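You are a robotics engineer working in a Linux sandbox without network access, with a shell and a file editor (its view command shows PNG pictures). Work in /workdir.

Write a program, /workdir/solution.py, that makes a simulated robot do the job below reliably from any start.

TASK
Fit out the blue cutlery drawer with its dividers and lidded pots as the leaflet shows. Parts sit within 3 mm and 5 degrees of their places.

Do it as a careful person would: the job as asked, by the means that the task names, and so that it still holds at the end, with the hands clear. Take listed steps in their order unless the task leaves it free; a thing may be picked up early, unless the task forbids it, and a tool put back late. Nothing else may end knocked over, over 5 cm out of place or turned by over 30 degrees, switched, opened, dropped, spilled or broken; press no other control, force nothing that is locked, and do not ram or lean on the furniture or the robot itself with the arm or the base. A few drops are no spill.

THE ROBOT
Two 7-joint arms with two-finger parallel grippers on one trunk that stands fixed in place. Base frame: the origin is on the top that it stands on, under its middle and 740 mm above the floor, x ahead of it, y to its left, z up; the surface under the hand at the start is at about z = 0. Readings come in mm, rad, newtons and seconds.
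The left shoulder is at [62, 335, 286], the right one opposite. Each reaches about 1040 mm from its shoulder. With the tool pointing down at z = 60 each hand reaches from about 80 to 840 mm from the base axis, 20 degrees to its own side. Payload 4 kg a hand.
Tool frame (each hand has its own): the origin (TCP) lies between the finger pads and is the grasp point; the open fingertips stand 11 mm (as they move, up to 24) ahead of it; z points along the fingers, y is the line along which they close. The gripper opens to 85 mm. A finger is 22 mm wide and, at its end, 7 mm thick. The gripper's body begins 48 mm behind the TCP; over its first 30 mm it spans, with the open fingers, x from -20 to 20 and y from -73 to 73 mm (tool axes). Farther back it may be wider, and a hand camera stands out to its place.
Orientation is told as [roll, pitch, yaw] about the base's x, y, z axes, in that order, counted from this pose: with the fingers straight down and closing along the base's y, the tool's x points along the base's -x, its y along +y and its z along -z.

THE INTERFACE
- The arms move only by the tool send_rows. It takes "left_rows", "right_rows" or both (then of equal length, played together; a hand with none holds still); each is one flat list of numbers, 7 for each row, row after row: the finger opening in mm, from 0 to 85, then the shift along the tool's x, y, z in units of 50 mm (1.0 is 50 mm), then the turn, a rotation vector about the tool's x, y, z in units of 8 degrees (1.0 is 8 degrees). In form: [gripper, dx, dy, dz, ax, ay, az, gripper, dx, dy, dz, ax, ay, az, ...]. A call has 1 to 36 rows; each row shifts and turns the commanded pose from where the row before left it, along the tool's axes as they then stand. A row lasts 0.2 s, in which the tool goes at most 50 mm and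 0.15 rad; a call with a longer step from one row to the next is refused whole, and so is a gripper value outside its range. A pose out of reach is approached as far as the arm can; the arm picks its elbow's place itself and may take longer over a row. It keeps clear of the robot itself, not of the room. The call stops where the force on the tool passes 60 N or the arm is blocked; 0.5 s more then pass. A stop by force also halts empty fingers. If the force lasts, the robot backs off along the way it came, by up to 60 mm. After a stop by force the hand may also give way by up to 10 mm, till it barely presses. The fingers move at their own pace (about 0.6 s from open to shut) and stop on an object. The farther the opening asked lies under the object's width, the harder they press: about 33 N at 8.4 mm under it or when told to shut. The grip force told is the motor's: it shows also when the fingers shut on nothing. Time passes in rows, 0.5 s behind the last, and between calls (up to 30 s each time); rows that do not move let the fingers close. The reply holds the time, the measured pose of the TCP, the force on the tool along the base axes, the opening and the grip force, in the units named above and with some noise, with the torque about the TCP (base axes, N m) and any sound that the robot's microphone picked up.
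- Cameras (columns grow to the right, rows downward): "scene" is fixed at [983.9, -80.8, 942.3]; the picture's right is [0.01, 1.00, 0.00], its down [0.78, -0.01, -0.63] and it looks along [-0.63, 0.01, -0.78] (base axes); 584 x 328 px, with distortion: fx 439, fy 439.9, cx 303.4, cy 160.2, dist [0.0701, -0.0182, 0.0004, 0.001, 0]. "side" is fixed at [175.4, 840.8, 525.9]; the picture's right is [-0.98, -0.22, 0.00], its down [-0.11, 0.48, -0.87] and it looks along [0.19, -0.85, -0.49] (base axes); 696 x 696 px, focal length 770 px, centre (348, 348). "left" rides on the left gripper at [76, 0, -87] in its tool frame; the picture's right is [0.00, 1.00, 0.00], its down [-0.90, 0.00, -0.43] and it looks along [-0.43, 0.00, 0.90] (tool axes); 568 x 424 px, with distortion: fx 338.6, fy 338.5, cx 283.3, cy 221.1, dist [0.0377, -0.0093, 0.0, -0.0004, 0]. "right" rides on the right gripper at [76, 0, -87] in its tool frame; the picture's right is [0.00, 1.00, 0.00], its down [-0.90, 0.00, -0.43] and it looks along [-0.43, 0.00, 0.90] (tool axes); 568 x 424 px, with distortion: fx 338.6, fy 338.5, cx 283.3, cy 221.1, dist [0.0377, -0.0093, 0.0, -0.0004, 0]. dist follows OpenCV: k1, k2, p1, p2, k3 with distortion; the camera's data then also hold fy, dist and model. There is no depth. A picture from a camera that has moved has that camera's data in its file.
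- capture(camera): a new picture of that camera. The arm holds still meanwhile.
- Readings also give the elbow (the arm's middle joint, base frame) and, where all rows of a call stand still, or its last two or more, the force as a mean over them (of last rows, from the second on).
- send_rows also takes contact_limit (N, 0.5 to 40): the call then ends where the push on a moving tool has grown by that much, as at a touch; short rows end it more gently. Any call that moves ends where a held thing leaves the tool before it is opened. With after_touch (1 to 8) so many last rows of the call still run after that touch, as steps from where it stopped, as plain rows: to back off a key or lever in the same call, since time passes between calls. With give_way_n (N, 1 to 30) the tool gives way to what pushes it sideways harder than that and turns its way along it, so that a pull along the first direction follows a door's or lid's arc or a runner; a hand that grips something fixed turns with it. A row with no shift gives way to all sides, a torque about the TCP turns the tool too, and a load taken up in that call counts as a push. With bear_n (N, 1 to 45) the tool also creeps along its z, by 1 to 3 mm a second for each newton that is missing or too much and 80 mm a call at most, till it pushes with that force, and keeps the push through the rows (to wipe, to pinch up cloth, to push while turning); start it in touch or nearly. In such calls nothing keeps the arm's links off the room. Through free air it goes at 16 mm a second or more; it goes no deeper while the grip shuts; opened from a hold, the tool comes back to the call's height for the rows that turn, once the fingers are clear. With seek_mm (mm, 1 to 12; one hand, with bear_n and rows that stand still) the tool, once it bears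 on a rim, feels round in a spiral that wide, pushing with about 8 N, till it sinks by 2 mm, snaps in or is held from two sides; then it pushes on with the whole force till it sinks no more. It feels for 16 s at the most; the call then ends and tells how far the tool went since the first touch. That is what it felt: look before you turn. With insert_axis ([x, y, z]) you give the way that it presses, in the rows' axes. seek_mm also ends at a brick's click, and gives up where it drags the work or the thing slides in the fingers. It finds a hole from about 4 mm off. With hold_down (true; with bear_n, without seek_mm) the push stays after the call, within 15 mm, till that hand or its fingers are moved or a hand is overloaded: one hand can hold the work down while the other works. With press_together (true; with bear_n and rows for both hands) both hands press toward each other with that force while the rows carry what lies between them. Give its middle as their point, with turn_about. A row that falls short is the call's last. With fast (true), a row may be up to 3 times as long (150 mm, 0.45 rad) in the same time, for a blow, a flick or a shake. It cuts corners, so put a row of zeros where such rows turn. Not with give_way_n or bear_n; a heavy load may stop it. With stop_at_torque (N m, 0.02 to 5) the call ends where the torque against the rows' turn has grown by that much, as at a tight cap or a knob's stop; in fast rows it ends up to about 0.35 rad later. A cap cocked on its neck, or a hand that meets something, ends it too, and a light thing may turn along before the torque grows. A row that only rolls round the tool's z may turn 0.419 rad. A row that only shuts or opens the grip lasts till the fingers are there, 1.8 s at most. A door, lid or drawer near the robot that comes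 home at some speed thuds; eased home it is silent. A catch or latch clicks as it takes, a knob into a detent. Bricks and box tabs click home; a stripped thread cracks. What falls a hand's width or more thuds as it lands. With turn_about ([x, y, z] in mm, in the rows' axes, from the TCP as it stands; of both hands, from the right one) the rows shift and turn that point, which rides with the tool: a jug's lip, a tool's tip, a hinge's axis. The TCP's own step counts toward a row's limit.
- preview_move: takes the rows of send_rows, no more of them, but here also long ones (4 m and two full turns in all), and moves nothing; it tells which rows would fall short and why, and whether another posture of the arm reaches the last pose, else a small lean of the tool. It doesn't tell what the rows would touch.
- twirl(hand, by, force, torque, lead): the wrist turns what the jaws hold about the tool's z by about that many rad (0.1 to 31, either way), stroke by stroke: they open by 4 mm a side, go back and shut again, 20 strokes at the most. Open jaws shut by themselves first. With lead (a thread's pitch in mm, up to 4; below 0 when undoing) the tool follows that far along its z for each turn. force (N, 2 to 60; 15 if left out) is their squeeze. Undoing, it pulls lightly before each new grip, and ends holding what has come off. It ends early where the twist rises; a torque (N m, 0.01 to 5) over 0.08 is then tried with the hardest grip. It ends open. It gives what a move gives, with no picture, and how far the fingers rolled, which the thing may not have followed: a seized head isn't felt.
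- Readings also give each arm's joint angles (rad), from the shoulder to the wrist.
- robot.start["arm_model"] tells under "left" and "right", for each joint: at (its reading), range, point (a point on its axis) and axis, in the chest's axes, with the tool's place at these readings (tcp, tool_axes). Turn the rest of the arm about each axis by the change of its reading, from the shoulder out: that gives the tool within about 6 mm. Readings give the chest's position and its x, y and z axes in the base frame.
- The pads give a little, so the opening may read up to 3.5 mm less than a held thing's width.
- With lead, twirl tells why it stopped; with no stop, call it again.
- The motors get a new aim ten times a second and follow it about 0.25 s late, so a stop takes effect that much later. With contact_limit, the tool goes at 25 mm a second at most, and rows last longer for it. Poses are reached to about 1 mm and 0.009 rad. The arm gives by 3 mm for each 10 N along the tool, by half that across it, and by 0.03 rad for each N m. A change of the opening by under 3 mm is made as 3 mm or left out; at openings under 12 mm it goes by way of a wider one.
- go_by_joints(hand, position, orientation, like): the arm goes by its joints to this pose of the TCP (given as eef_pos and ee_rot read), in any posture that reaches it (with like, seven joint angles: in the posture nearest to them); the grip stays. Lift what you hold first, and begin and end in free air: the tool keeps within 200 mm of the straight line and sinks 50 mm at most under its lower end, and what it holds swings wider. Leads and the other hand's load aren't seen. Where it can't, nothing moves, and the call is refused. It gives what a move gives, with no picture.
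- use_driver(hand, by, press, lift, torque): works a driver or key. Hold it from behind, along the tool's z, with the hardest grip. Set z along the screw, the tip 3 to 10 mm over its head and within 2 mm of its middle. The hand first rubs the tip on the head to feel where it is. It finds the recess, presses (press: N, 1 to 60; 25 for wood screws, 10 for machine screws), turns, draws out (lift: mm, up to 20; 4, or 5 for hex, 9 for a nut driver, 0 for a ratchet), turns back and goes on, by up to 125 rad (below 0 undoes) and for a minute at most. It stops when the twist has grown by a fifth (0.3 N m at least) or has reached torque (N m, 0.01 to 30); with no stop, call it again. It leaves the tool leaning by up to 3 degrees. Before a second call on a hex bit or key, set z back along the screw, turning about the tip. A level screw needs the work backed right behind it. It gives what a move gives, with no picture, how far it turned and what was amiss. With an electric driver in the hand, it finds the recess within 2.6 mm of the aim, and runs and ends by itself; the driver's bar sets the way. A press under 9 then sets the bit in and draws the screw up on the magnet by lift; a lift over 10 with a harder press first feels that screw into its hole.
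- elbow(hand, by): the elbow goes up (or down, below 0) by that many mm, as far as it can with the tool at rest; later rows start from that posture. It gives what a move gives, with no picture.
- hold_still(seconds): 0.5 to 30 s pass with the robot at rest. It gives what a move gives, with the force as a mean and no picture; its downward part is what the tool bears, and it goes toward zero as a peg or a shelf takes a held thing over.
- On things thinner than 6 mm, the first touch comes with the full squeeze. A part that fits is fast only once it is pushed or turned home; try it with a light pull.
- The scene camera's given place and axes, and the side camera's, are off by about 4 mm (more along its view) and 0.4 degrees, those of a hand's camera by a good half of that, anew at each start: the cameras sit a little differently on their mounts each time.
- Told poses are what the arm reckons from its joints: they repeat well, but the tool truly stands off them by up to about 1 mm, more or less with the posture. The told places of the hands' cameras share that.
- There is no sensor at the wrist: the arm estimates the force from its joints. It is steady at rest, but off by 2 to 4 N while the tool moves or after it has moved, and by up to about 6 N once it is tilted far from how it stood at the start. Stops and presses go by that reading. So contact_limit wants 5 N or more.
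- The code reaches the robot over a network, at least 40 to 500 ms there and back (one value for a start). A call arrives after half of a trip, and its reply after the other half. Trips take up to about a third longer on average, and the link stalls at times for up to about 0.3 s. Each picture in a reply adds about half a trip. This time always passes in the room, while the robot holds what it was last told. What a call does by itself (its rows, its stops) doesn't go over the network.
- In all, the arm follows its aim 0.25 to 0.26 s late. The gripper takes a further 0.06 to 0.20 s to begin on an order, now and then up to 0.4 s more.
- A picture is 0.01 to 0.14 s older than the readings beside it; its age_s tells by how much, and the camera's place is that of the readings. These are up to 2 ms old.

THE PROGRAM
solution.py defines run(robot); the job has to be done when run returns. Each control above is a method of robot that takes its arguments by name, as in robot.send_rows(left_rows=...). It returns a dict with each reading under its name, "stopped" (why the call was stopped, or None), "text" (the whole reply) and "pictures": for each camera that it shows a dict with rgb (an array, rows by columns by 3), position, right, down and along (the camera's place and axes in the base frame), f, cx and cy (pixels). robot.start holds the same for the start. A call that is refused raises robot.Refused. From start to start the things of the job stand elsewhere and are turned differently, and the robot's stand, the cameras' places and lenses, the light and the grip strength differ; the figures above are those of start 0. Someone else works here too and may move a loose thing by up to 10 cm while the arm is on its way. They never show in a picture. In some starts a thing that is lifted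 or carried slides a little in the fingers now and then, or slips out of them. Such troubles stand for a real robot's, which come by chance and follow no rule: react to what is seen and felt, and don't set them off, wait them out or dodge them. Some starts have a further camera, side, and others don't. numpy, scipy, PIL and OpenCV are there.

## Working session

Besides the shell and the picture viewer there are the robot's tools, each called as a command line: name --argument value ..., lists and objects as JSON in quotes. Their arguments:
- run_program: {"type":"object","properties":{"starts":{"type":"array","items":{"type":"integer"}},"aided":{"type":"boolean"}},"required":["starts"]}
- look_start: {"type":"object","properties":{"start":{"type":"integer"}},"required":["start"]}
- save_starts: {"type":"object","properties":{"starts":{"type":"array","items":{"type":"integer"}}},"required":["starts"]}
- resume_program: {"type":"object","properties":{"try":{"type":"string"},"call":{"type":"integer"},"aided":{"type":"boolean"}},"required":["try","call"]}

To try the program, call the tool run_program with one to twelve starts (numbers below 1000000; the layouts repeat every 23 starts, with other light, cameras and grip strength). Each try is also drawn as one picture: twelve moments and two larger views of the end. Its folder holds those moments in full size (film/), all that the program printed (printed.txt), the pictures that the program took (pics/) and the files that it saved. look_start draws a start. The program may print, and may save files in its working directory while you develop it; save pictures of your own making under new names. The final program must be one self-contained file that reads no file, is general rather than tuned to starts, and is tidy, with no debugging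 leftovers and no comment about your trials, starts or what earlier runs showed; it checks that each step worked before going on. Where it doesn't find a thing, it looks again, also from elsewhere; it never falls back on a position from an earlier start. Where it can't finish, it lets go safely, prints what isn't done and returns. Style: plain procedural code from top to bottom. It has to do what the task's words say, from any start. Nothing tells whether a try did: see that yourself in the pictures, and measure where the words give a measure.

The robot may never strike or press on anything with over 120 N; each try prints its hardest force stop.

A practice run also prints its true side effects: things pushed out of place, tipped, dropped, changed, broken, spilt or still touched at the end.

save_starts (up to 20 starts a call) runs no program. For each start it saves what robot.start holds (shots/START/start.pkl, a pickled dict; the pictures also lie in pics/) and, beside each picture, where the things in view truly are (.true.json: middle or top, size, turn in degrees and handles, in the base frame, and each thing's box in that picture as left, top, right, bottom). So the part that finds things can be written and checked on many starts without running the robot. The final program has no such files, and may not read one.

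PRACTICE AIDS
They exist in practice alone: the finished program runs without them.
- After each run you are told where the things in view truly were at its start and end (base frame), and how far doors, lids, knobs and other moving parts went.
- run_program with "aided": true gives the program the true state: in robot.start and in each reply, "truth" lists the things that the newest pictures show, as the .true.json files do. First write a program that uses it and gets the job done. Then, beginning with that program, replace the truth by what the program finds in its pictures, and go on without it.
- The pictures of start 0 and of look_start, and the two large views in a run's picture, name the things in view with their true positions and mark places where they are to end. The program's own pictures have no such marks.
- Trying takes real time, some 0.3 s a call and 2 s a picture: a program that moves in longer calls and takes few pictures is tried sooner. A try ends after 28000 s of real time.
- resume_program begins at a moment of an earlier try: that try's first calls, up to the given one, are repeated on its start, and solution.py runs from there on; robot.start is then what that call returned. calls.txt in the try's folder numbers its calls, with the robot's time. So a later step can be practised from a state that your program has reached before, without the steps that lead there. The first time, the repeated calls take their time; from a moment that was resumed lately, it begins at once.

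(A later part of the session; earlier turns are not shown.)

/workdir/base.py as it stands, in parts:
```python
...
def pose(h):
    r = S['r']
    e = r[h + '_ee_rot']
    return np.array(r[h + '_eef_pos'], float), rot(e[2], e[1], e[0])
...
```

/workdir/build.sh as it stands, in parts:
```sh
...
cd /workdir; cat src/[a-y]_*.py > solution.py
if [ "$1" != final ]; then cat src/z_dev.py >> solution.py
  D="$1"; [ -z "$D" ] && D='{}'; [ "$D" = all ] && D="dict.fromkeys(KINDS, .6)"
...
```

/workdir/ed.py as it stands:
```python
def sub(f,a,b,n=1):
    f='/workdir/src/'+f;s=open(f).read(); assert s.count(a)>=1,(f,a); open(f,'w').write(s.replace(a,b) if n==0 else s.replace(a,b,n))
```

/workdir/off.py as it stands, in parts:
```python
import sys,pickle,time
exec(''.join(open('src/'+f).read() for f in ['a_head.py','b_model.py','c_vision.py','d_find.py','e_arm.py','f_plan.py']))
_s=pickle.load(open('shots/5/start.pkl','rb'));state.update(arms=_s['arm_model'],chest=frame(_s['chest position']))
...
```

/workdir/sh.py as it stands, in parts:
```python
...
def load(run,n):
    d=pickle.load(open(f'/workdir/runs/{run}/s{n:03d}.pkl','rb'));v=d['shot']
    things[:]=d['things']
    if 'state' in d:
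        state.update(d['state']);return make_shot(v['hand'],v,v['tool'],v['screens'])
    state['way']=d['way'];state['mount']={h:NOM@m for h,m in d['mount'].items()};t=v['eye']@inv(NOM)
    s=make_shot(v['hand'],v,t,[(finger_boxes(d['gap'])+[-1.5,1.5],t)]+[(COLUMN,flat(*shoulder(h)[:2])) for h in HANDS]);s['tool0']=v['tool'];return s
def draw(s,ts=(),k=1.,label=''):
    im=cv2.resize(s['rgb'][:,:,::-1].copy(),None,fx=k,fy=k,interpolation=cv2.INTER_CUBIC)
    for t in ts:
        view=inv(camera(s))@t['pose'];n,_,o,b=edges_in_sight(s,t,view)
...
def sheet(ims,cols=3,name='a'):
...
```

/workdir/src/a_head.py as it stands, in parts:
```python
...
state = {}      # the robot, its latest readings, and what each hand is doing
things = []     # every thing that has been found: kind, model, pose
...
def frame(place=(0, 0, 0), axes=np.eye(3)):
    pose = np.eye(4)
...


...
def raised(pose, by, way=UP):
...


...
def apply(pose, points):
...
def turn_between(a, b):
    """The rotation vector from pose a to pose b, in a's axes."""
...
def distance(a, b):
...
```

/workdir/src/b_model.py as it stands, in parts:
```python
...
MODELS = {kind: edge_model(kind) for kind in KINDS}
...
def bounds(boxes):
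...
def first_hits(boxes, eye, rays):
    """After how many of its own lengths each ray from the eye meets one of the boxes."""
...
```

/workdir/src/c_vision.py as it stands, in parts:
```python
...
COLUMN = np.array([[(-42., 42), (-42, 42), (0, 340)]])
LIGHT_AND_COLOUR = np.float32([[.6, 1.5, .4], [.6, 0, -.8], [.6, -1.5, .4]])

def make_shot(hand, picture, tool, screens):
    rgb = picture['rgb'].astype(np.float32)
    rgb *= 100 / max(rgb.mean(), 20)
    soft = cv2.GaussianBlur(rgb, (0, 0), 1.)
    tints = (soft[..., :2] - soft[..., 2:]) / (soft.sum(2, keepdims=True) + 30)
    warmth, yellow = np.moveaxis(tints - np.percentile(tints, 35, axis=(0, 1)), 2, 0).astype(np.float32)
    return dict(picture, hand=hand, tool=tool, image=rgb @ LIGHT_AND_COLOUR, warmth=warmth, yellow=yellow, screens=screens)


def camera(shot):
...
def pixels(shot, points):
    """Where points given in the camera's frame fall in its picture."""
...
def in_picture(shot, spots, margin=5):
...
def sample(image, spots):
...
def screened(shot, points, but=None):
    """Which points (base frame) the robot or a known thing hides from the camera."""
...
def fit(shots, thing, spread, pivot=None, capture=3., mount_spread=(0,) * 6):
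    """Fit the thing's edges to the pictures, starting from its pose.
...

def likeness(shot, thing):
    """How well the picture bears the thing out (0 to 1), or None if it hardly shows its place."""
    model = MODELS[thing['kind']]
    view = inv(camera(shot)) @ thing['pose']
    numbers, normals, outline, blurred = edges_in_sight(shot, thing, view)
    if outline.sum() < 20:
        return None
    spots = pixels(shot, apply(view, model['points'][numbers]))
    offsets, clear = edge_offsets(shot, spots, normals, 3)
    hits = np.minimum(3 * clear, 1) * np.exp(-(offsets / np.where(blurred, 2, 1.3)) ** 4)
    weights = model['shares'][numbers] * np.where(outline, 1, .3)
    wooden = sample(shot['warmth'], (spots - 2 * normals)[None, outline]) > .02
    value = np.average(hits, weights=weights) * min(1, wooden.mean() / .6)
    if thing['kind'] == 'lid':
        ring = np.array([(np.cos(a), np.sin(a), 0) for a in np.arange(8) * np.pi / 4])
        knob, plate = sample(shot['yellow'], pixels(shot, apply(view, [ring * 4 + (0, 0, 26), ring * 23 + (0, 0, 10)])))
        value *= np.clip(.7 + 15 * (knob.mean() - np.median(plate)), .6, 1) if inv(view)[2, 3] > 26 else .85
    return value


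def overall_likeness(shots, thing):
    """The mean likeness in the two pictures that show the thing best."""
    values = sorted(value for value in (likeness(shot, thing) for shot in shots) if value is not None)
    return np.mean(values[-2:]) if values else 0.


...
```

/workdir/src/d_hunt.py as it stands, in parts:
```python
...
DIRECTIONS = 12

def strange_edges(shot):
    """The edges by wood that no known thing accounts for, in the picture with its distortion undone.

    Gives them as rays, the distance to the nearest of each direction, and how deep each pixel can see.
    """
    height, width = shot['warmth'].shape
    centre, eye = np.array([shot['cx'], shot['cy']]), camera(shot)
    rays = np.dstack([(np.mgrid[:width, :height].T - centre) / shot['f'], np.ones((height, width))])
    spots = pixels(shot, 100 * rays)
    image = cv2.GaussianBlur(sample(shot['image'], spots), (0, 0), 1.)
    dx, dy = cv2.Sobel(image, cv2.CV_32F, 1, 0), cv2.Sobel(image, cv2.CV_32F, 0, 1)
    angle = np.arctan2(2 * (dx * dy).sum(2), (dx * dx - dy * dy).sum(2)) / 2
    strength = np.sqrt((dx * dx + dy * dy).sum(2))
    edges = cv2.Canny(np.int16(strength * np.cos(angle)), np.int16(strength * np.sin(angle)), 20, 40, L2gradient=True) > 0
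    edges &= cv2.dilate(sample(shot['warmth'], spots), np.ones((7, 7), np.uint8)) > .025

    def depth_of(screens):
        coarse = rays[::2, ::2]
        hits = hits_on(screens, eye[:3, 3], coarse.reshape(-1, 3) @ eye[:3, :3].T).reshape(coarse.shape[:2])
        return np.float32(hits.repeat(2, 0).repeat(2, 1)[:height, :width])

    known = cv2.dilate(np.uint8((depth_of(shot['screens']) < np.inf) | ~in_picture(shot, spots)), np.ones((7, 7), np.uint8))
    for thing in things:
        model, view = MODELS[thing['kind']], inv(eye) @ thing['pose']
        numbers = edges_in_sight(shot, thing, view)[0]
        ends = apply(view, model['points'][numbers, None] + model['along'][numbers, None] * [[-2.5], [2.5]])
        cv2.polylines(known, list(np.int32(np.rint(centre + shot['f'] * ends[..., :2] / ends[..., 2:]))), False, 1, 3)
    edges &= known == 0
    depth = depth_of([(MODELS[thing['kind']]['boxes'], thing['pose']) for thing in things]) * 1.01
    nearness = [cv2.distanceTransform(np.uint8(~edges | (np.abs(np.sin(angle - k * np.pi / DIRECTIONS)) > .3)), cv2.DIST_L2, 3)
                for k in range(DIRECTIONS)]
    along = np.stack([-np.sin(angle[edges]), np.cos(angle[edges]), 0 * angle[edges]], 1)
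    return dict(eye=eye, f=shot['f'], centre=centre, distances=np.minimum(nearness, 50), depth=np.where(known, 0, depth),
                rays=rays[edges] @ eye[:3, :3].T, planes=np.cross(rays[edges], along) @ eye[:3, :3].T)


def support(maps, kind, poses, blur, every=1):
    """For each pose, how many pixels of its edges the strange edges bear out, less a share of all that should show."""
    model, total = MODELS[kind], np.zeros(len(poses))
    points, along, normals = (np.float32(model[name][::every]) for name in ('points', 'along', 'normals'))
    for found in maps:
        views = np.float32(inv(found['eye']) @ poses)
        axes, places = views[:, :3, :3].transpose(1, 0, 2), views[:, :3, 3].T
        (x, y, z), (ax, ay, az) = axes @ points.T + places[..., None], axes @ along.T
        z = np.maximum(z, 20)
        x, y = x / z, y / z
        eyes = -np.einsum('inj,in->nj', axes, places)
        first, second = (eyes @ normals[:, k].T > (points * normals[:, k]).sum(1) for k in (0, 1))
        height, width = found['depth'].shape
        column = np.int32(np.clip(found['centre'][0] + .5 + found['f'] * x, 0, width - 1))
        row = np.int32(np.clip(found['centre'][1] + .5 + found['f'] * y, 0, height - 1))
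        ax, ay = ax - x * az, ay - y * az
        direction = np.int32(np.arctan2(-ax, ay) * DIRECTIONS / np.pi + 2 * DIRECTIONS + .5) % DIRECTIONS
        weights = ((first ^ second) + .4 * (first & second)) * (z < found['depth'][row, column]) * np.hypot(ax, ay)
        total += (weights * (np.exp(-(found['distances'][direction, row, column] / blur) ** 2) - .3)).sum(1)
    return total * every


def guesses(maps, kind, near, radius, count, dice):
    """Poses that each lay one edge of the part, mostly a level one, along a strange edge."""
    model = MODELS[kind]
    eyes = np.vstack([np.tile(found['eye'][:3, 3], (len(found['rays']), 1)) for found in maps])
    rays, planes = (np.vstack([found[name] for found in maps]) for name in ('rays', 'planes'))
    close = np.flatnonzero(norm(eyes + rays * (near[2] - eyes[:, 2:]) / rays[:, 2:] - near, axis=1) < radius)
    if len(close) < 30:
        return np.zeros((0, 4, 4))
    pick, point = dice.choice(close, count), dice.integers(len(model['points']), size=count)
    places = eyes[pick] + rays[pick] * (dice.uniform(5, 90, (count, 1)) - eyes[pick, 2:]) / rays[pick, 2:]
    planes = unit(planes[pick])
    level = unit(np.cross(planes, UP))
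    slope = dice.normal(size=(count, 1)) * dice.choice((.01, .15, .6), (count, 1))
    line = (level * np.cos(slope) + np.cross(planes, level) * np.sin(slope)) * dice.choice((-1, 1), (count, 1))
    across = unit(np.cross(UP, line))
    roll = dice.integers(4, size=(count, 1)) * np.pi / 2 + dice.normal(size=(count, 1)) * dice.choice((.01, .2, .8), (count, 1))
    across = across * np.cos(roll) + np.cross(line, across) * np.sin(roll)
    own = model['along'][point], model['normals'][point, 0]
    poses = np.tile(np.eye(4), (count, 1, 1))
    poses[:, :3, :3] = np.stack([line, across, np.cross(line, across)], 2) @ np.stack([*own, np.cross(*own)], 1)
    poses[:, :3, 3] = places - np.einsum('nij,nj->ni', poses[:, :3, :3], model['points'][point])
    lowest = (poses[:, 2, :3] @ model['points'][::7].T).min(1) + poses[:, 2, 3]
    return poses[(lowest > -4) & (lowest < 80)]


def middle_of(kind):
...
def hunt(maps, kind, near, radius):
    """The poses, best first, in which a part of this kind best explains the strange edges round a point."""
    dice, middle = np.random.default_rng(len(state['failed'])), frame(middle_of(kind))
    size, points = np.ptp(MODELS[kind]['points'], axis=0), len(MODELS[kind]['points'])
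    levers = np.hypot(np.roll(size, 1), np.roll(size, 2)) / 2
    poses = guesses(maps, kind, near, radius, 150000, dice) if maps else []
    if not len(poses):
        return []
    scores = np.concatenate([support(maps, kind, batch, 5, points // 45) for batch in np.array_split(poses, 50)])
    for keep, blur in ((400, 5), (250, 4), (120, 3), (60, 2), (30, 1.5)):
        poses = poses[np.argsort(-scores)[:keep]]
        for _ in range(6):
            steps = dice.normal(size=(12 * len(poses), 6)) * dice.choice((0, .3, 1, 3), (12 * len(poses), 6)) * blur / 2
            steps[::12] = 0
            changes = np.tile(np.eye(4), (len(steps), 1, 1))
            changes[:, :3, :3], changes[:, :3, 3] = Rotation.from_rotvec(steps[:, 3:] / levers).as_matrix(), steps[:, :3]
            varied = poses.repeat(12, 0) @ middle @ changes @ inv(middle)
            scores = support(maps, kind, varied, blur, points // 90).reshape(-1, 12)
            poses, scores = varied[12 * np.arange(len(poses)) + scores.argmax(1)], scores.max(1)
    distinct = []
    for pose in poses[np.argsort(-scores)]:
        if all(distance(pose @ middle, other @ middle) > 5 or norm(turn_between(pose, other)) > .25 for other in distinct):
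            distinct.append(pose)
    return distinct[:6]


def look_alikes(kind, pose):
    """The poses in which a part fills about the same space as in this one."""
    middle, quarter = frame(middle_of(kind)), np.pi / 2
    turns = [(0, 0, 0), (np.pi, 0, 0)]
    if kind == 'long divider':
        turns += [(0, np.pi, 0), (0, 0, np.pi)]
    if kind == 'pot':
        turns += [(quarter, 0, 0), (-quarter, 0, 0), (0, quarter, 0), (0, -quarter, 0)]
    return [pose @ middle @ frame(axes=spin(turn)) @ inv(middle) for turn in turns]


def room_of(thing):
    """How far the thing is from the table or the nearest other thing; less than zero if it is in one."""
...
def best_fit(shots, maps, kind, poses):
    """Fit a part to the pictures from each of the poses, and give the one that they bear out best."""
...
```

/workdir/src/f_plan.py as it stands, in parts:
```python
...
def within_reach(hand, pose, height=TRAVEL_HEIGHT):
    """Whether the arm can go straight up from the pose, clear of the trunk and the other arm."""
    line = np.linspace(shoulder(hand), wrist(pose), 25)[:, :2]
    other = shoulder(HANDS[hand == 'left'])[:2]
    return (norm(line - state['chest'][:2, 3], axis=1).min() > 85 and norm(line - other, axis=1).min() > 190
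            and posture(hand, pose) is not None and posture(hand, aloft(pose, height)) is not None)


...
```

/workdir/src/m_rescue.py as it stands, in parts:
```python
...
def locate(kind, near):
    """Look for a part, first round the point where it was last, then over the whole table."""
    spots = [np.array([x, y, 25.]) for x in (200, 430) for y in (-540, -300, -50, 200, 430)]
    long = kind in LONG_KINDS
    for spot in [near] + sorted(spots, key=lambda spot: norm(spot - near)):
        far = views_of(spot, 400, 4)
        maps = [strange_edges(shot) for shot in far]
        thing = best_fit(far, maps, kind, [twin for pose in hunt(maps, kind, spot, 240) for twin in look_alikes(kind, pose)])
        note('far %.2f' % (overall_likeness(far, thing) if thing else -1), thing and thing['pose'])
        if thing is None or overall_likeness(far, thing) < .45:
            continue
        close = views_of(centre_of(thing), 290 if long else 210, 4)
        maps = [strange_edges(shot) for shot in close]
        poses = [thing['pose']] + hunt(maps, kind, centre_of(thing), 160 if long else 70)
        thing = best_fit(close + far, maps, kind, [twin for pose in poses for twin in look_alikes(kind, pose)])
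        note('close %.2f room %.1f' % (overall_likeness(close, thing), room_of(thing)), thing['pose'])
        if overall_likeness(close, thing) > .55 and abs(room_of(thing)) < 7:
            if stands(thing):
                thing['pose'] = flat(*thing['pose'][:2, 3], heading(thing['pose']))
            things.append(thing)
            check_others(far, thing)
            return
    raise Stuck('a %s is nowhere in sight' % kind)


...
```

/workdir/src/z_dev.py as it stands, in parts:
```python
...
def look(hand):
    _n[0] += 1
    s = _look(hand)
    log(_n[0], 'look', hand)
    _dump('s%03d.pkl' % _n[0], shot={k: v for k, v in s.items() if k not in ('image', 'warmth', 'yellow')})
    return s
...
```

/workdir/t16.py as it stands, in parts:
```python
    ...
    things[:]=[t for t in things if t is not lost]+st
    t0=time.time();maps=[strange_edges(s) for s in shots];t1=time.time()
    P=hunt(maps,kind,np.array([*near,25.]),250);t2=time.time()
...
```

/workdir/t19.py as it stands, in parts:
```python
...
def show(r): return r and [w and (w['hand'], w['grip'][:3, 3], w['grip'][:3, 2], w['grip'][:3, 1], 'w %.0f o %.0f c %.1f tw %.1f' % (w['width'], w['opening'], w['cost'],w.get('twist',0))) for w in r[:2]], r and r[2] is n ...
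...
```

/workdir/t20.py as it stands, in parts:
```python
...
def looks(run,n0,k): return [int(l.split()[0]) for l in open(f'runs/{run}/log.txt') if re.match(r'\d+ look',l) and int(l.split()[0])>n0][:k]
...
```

View /workdir/pics/a.png

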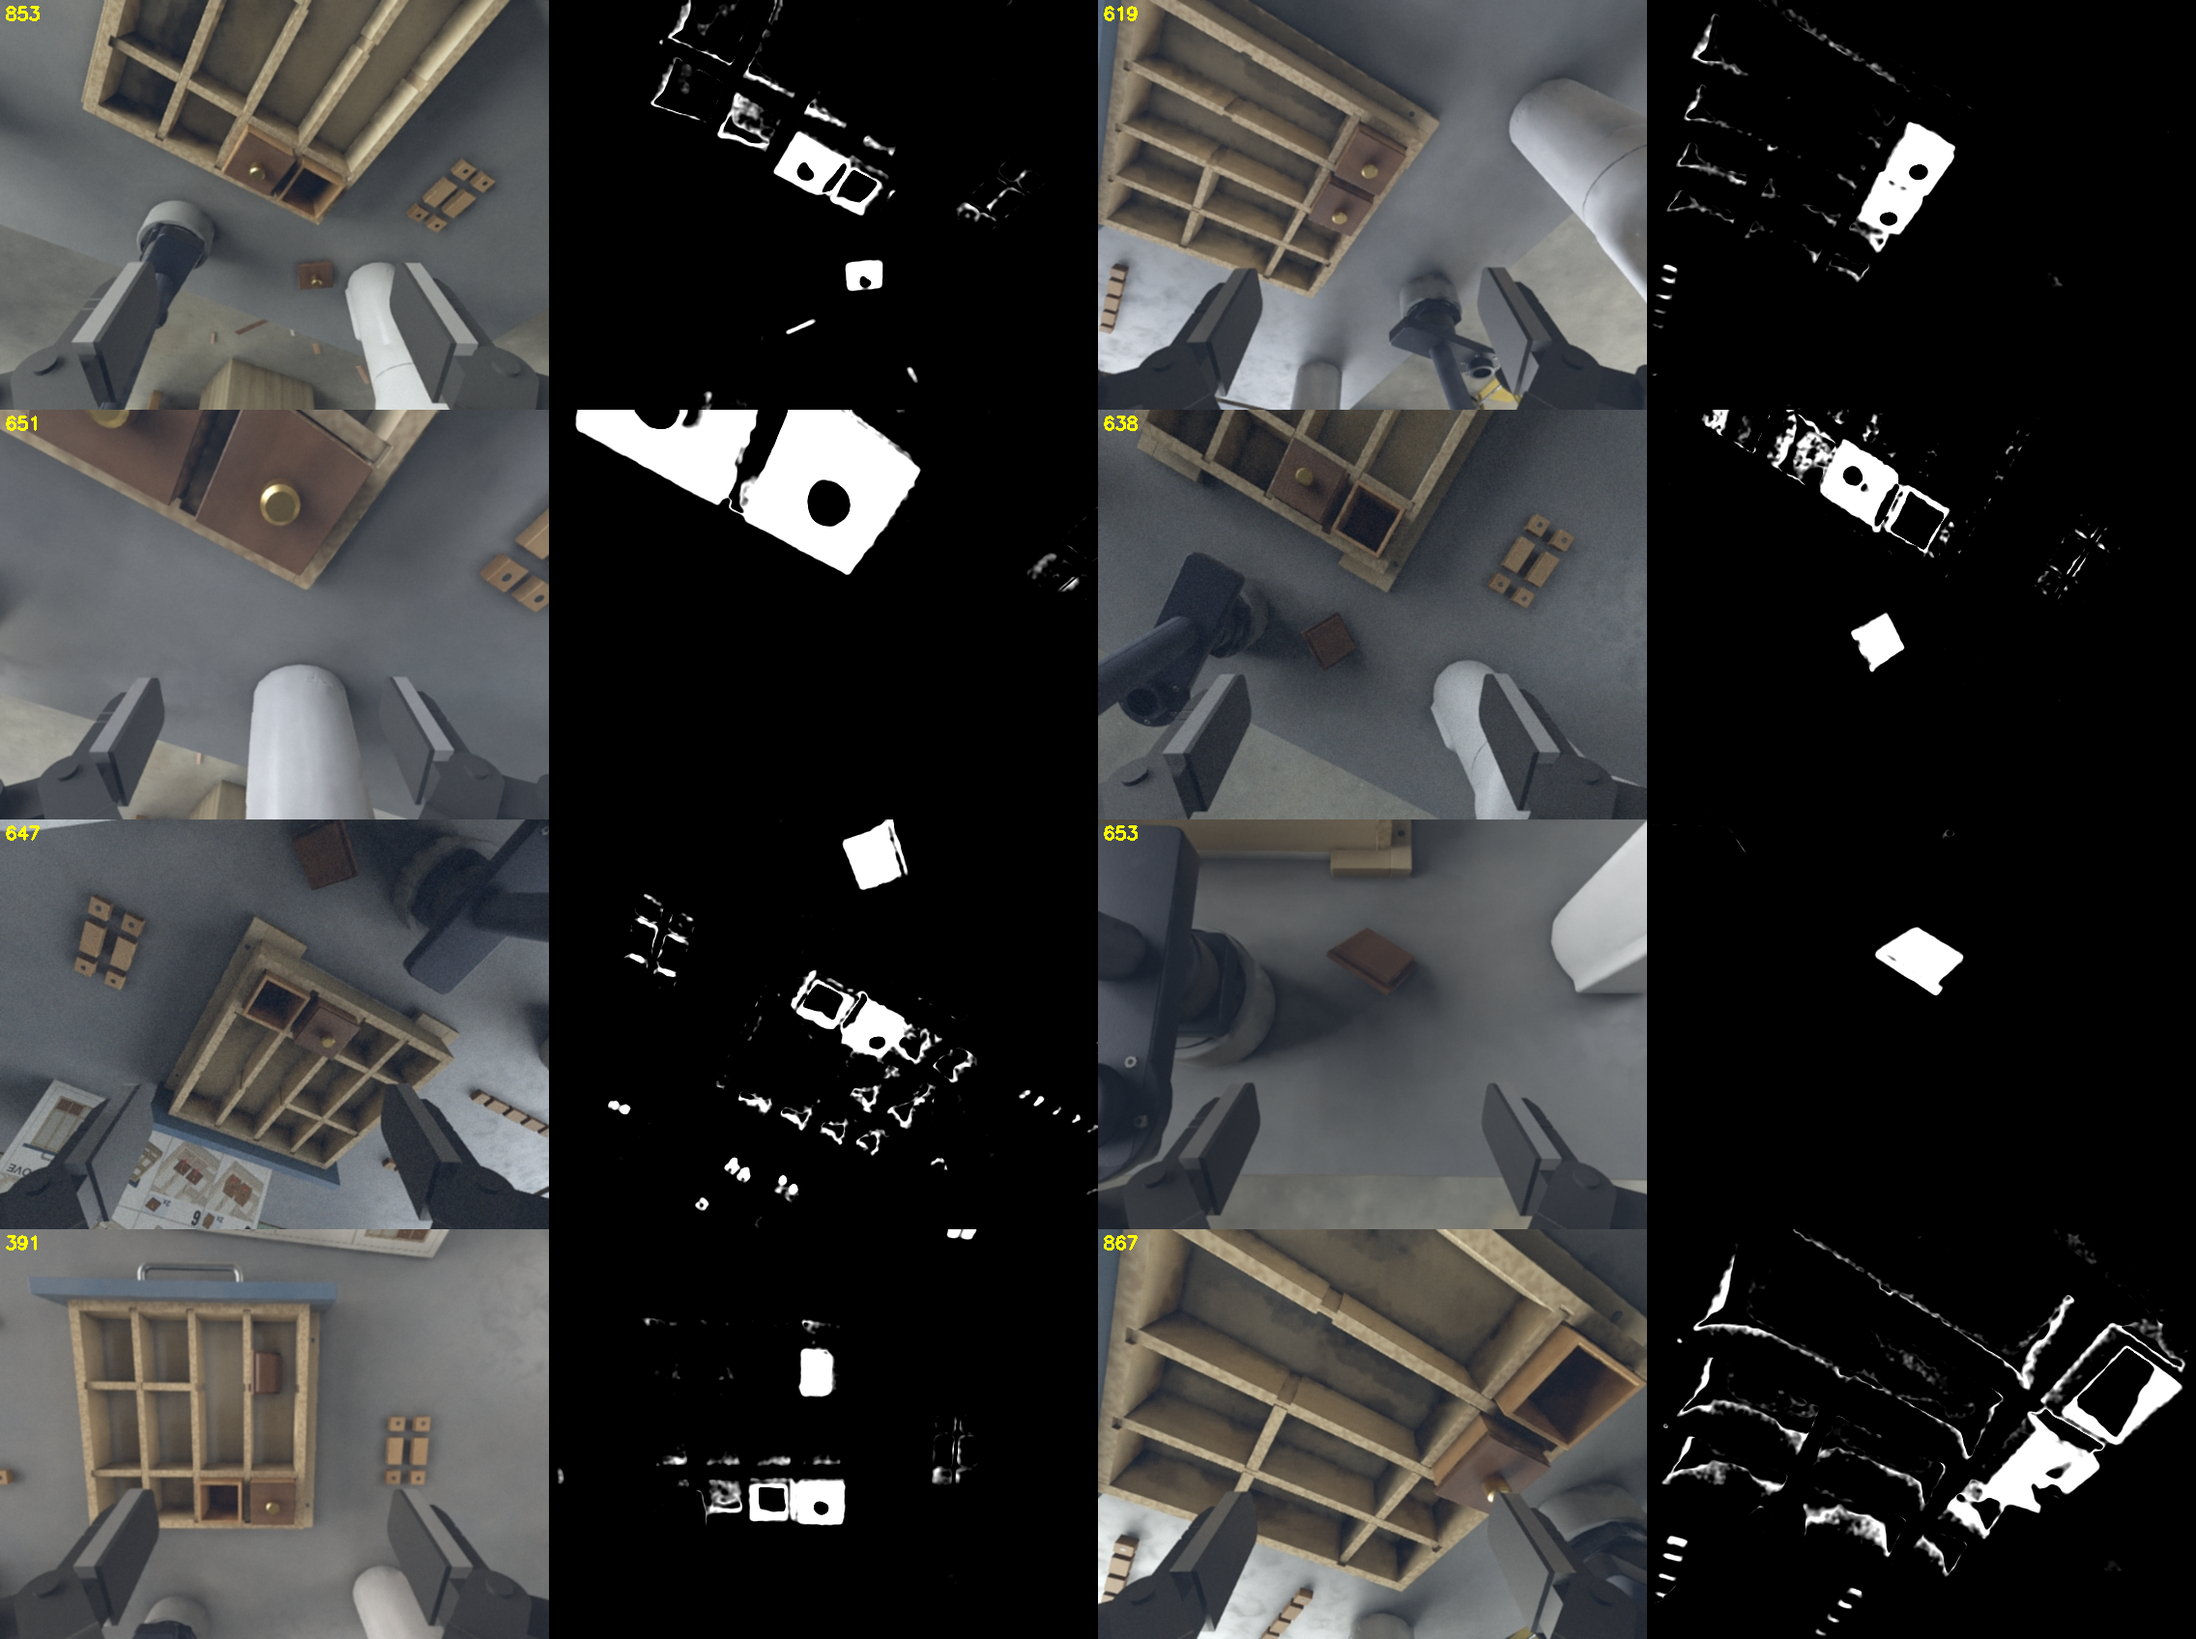

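```bash
cd /workdir; python - <<'E'
from ed import sub
sub('c_vision.py',"""    return dict(picture, hand=hand, tool=tool, image=rgb @ LIGHT_AND_COLOUR, warmth=warmth, yellow=yellow, screens=screens)
""","""    walnut = np.clip(cv2.GaussianBlur(warmth - 2 * yellow, (0, 0), 1.2) / .012 - .4, 0, 1) * np.clip(warmth / .02, 0, 1)
    return dict(picture, hand=hand, tool=tool, image=rgb @ LIGHT_AND_COLOUR, warmth=warmth, walnut=walnut, screens=screens)
""")
sub('c_vision.py',"LIGHT_AND_COLOUR =","RING = np.array([(np.cos(angle), np.sin(angle), 0) for angle in np.arange(12) * np.pi / 6])\nLIGHT_AND_COLOUR =")
s=open('src/c_vision.py').read()
a=s.index("    if thing['kind'] == 'lid':\n        ring");b=s.index('def overall_likeness')
s=s[:a]+'''    if thing['kind'] == 'lid':
        plate = walnut_share(shot, thing, np.vstack([RING * radius + (0, 0, z) for radius in (14, 20) for z in (-.2, 10.2)]), 1)
        knob = walnut_share(shot, thing, np.vstack([RING * 3 + (0, 0, 26.2), RING[::3] * 8.2 + (0, 0, 20)]), .2)
        value *= min(1, plate / .8) * min(1, 1.15 - .85 * knob)
    return value


'''+s[b:]
s=s.replace('def likeness(','''def walnut_share(shot, thing, points, if_hidden):
    """What share of these points on the thing shows the colour of the lids' wood."""
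    view = inv(camera(shot)) @ thing['pose']
    eye, spots = inv(view)[:3, 3], pixels(shot, apply(view, points))
    seen = in_picture(shot, spots) & (first_hits(MODELS[thing['kind']]['boxes'], eye, points - eye) > 1)
    seen &= ~screened(shot, apply(thing['pose'], points), thing)
    return sample(shot['walnut'], spots[None, seen]).mean() if seen.sum() > 1 else if_hidden


def likeness(''')
open('src/c_vision.py','w').write(s)
sub('d_hunt.py','def strange_edges(shot):\n    """The edges by wood that','def strange_edges(shot, kind):\n    """The edges by the kind\'s wood that')
sub('d_hunt.py',"""    edges &= cv2.dilate(sample(shot['warmth'], spots), np.ones((7, 7), np.uint8)) > .025
""","""    square, walnut = np.ones((7, 7), np.uint8), sample(shot['walnut'], spots)
    wood = cv2.morphologyEx(walnut, cv2.MORPH_OPEN, square) > .5 if kind == 'lid' else sample(shot['warmth'], spots) > .025
    edges &= cv2.dilate(np.uint8(wood), square) > 0
""")
sub('d_hunt.py',"~in_picture(shot, spots)), np.ones((7, 7), np.uint8))\n    for thing in things:","~in_picture(shot, spots)), square)\n    for thing in (thing for thing in things if kind != 'lid' or thing['kind'] == 'lid'):")
sub('d_hunt.py',"depth=np.where(known, 0, depth),\n                rays","depth=np.where(known, 0, depth),\n                walnut=walnut, rays")
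s=open('src/d_hunt.py').read()
a=s.index("def support");b=s.index('def guesses')
s=s[:a]+'''def support(maps, kind, poses, blur, every=1):
    """For each pose, how many pixels of its edges the strange edges bear out, less a share of all that should show."""
    def project(points):
        x, y, z = axes @ points.T + places[..., None]
        z = np.maximum(z, 20)
        height, width = found['depth'].shape
        column = np.int32(np.clip(found['centre'][0] + .5 + found['f'] * x / z, 0, width - 1))
        row = np.int32(np.clip(found['centre'][1] + .5 + found['f'] * y / z, 0, height - 1))
        return x / z, y / z, row, column, z < found['depth'][row, column]

    model, total = MODELS[kind], np.zeros(len(poses))
    points, along, normals = (np.float32(model[name][::every]) for name in ('points', 'along', 'normals'))
    for found in maps:
        views = np.float32(inv(found['eye']) @ poses)
        axes, places = views[:, :3, :3].transpose(1, 0, 2), views[:, :3, 3].T
        x, y, row, column, shown = project(points)
        eyes = -np.einsum('inj,in->nj', axes, places)
        first, second = (eyes @ normals[:, k].T > (points * normals[:, k]).sum(1) for k in (0, 1))
        ax, ay, az = axes @ along.T
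        ax, ay = ax - x * az, ay - y * az
        direction = np.int32(np.arctan2(-ax, ay) * DIRECTIONS / np.pi + 2 * DIRECTIONS + .5) % DIRECTIONS
        weights = ((first ^ second) + .4 * (first & second)) * shown * np.hypot(ax, ay)
        hits = np.exp(-(found['distances'][direction, row, column] / blur) ** 2)
        if kind == 'lid':
            _, _, row, column, shown = project(np.float32(RING * 17 + (0, 0, 7)))
            hits *= ((found['walnut'][row, column] * shown).sum(1, keepdims=True) + 1) / (shown.sum(1, keepdims=True) + 1)
        total += (weights * (hits - .3)).sum(1)
    return total * every


'''+s[b:]
s=s.replace("""        if all(distance(pose @ middle, other @ middle) > 5 or norm(turn_between(pose, other)) > .25 for other in distinct):
""","""        if all(distance(pose @ middle, other @ middle) > 5 or abs(pose[:3, 2] @ other[:3, 2]) < .97 for other in distinct):
""")
s=s.replace("""    middle, quarter = frame(middle_of(kind)), np.pi / 2
""","""    middle, quarter = frame((0, 0, 7) if kind == 'lid' else middle_of(kind)), np.pi / 2
""")
open('src/d_hunt.py','w').write(s)
sub('m_rescue.py',"strange_edges(shot)","strange_edges(shot, kind)",0)
sub('f_plan.py',"""    return (norm(line - state['chest'][:2, 3], axis=1).min() > 85 and norm(line - other, axis=1).min() > 190
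""","""    x, y = line[-1]
    return (norm(line - state['chest'][:2, 3], axis=1).min() > 85 and norm(line - other, axis=1).min() > 190
            and (x > 40 or x > -200 and y * np.sign(other[1]) < -100)
""")
sub('z_dev.py',"('image', 'warmth', 'yellow')","('image', 'warmth', 'walnut')",0)
E
cat > t21.py <<'E'
from sh import *
from t20 import looks
for run in ('016_start3','016_start8','016_start9','015_start5','015_start7','014_start1','014_start5','014_start7'):
  T=[];D=[];U=[]
  for n in looks(run,70,400)[::2]:
    s=load(run,n)
    for t in list(things):
        if t['kind']=='lid' and t is not state.get('part'):
            f=dict(t);things[:]=[f if o is t else o for o in things];f['pose']=fit([s],f,(1,1,0,0,0,.01))[0];v=likeness(s,f)
            if v is not None and norm(camera(s)[:3,3]-t['pose'][:3,3])<550:
                T.append(v);f['pose']=look_alikes('lid',f['pose'])[1];U.append(likeness(s,f) or 0);f['pose']=t['pose']
        if t['kind']=='pot' and not (t['home'] and state['lost']) and not any(o['kind']=='lid' and distance(o['pose'],t['pose'])<75 for o in things):
            f=dict(kind='lid',pose=raised(t['pose'],59),home=False);f['pose']=fit([s],f,(2,2,2,.02,.02,.02))[0];v=likeness(s,f)
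            if v is not None: D.append(v)
  print(run,*('%s %d %s'%(k,len(v),np.percentile(v or [0],(0,5,50,95,100))) for k,v in (('true',T),('flipped',U),('decoy',D))))
E
python t21.py
cat > t23.py <<'E'
from sh import *
from t20 import looks
def test(run,n0,kind,near,rad=240,k=4,ims=None):
    ns=looks(run,n0,k);shots=[load(run,n) for n in ns]
    maps=[strange_edges(s,kind) for s in shots];P=hunt(maps,kind,np.array(near,float),rad)
    th=best_fit(shots,maps,kind,[q for p in P for q in look_alikes(kind,p)])
    print(run,n0,kind,support(maps,kind,np.array(P),1.5).round(0),'c',apply(th['pose'],bounds(MODELS[kind]['boxes'])[0].mean(1)),'up',th['pose'][:3,2],'like %.2f room %.1f'%(overall_likeness(shots,th),room_of(th)),[round(likeness(s,th) or -1,2) for s in shots],flush=True)
    if ims is not None: ims+=[draw(s,[th],1,n) for s,n in zip(shots,ns)]
    return th,shots,maps
if __name__=='__main__':
    test('016_start3',848,'lid',(199,-46,25));test('016_start9',615,'lid',(236,-203,25));test('016_start9',645,'lid',(236,-203,80),70);test('016_start8',634,'lid',(156,-120,25));test('016_start8',654,'lid',(34,-131,25));test('016_start9',512,'lid',(227,-575,25))
E
python t23.py; sed -i 's/strange_edges(s)/strange_edges(s,kind)/' t16.py; python t16.py
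```

```text
016_start3 true 41 [0.19 0.55 0.87 0.98 0.99] flipped 41 [0.16 0.24 0.43 0.73 0.81] decoy 10 [0.07 0.08 0.16 0.39 0.48]
016_start8 true 23 [0.6  0.71 0.91 0.96 0.97] flipped 23 [0.26 0.33 0.5  0.67 0.96] decoy 19 [0.01 0.04 0.18 0.68 0.9 ]
016_start9 true 22 [0.67 0.73 0.88 0.97 0.98] flipped 22 [0.21 0.32 0.48 0.86 0.87] decoy 15 [0.   0.   0.19 0.65 0.75]
015_start5 true 6 [0.64 0.68 0.88 0.94 0.95] flipped 6 [0.54 0.54 0.66 0.76 0.76] decoy 2 [0.1  0.11 0.19 0.27 0.28]
015_start7 true 26 [0.92 0.93 0.97 0.98 0.99] flipped 26 [0.45 0.46 0.49 0.51 0.51] decoy 42 [0.11 0.12 0.46 0.68 0.69]
014_start1 true 1 [0.98 0.98 0.98 0.98 0.98] flipped 1 [0.98 0.98 0.98 0.98 0.98] decoy 0 [0. 0. 0. 0. 0.]
014_start5 true 13 [0.   0.3  0.9  0.98 0.98] flipped 13 [0.   0.24 0.54 0.61 0.65] decoy 9 [0.   0.03 0.13 0.66 0.8 ]
014_start7 true 6 [0.63 0.66 0.76 0.95 0.95] flipped 6 [0.24 0.25 0.36 0.68 0.79] decoy 5 [0.07 0.09 0.2  0.37 0.4 ]
016_start3 848 lid [87.] c [187.33 -35.31  77.28] up [ 0.11 -0.04 -0.99] like 0.57 room 4.0 [0.53, 0.43, 0.6, 0.38]
016_start9 615 lid [74.] c [ 235.47 -201.24   82.58] up [0.01 0.09 1.  ] like 0.92 room -0.2 [0.75, 0.62, 0.91, 0.92]
016_start9 645 lid [81.] c [ 235.95 -201.99   80.73] up [ 0.03 -0.01  1.  ] like 0.81 room -0.4 [0.83, 0.78, 0.71, 0.78]
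016_start8 634 lid [268.] c [  33.49 -132.14   14.53] up [-0.54  0.41 -0.73] like 0.76 room -4.0 [0.75, 0.77, 0.72, 0.6]
016_start8 654 lid [249.] c [  33.68 -129.4    17.78] up [-0.47  0.32 -0.82] like 0.69 room 2.5 [0.46, 0.69, 0.67, 0.7]
016_start9 512 lid [116.] c [ 229.01 -577.15   12.45] up [-0.01  0.01  1.  ] like 0.92 room -1.0 [0.92, 0.92, 0.85, 0.84]
013_start0 lid 0.5 1.1 0.4s [146. 132. 126. 116.] [406.86 -147.53 36.46 | -2188.6 22.1 33.6] up [-0.02  0.82 -0.58] merit 0.0 like 0.63 sunk 0.4
013_start6 long divider 0.4 0.9 1.0s [212. 229. 201. 190. 188.] [359.91 353.79 19.56 | -10.4 8.9 -3.8] up [0.01 0.01 1.  ] merit 0.0 like 0.93 sunk -4.2
013_start9 long divider 0.5 0.9 0.6s [287. 247. 248.] [350.86 289.56 15.53 | -1578.2 -126.1 121.6] up [-0.16  0.99 -0.01] merit 0.0 like 0.95 sunk -1.8
013_start10 cross divider 0.5 1.1 0.4s [301. 260. 247.] [275.22 -30.04 40.50 | -995.2 -1395.5 1152.1] up [-0.99 -0.13 -0.02] merit 0.0 like 0.97 sunk 0.6
013_start11 short divider 0.5 1.0 0.3s [159. 154. 152. 153. 147.] [451.30 -346.79 5.28 | 1009.5 1502.1 1563.2] up [0.91 0.42 0.01] merit 0.0 like 0.98 sunk -1.0
013_start2 pot 0.4 0.9 0.6s [144. 136. 132.] [544.19 -444.85 30.62 | 5.5 1.9 -1420.1] up [-0. -0.  1.] merit 0.0 like 0.99 sunk -1.6
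```

```bash
cd /workdir; python - <<'E'
from ed import sub
sub('c_vision.py',"""        plate = walnut_share(shot, thing, np.vstack([RING * radius + (0, 0, z) for radius in (14, 20) for z in (-.2, 10.2)]), 1)
""","""        rings = (15, 10.2), (21, 10.2), (3, -.2), (7, -.2), (11, -.2), (16, -.2)
        plate = walnut_share(shot, thing, np.vstack([RING * radius + (0, 0, z) for radius, z in rings]), 1)
""")
sub('c_vision.py',"min(1, plate / .8) * min","min(1, plate / .9) ** 2 * min")
E
python - <<'E'
s=open('/workdir/t21.py').read()
s=s.replace("T.append(v);","T.append(v);v<.55 and ims.append(draw(s,[f],1,f'{run} {n} {v:.2f}'));").replace("for run in","ims=[]\nfor run in",1)+"sheet(ims[:12],4)\n"
open('/workdir/t21.py','w').write(s)
E
python t21.py; python t23.py
```

```text
016_start3 true 41 [0.19 0.55 0.87 0.96 0.98] flipped 41 [0.06 0.08 0.18 0.73 0.81] decoy 10 [0.02 0.02 0.06 0.26 0.31]
016_start8 true 23 [0.6  0.71 0.91 0.96 0.97] flipped 23 [0.09 0.1  0.23 0.58 0.96] decoy 19 [0.   0.01 0.06 0.68 0.9 ]
016_start9 true 22 [0.67 0.73 0.88 0.97 0.98] flipped 22 [0.09 0.09 0.13 0.86 0.87] decoy 15 [0.   0.   0.08 0.65 0.75]
015_start5 true 6 [0.64 0.68 0.88 0.94 0.95] flipped 6 [0.15 0.18 0.59 0.75 0.76] decoy 2 [0.04 0.05 0.08 0.11 0.11]
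015_start7 true 26 [0.92 0.93 0.97 0.98 0.99] flipped 26 [0.1  0.1  0.11 0.12 0.12] decoy 42 [0.03 0.03 0.21 0.68 0.69]
014_start1 true 1 [0.98 0.98 0.98 0.98 0.98] flipped 1 [0.98 0.98 0.98 0.98 0.98] decoy 0 [0. 0. 0. 0. 0.]
014_start5 true 13 [0.   0.3  0.88 0.97 0.98] flipped 13 [0.   0.1  0.25 0.64 0.74] decoy 9 [0.   0.01 0.1  0.6  0.8 ]
014_start7 true 6 [0.63 0.66 0.76 0.95 0.95] flipped 6 [0.07 0.07 0.1  0.63 0.79] decoy 5 [0.03 0.04 0.09 0.31 0.36]
016_start3 848 lid [87.] c [187.4  -34.48  90.4 ] up [-0.02  0.12  0.99] like 0.73 room 3.7 [0.47, 0.63, 0.78, 0.68]
016_start9 615 lid [74.] c [ 235.47 -201.24   82.58] up [0.01 0.09 1.  ] like 0.92 room -0.2 [0.75, 0.62, 0.91, 0.92]
016_start9 645 lid [81.] c [ 235.95 -201.99   80.73] up [ 0.03 -0.01  1.  ] like 0.81 room -0.4 [0.83, 0.78, 0.71, 0.78]
016_start8 634 lid [268.] c [  33.49 -132.14   14.53] up [-0.54  0.41 -0.73] like 0.76 room -4.0 [0.75, 0.77, 0.72, 0.6]
016_start8 654 lid [249.] c [  33.68 -129.4    17.78] up [-0.47  0.32 -0.82] like 0.69 room 2.5 [0.46, 0.69, 0.67, 0.7]
016_start9 512 lid [116.] c [ 229.01 -577.15   12.45] up [-0.01  0.01  1.  ] like 0.92 room -1.0 [0.92, 0.92, 0.85, 0.84]
```

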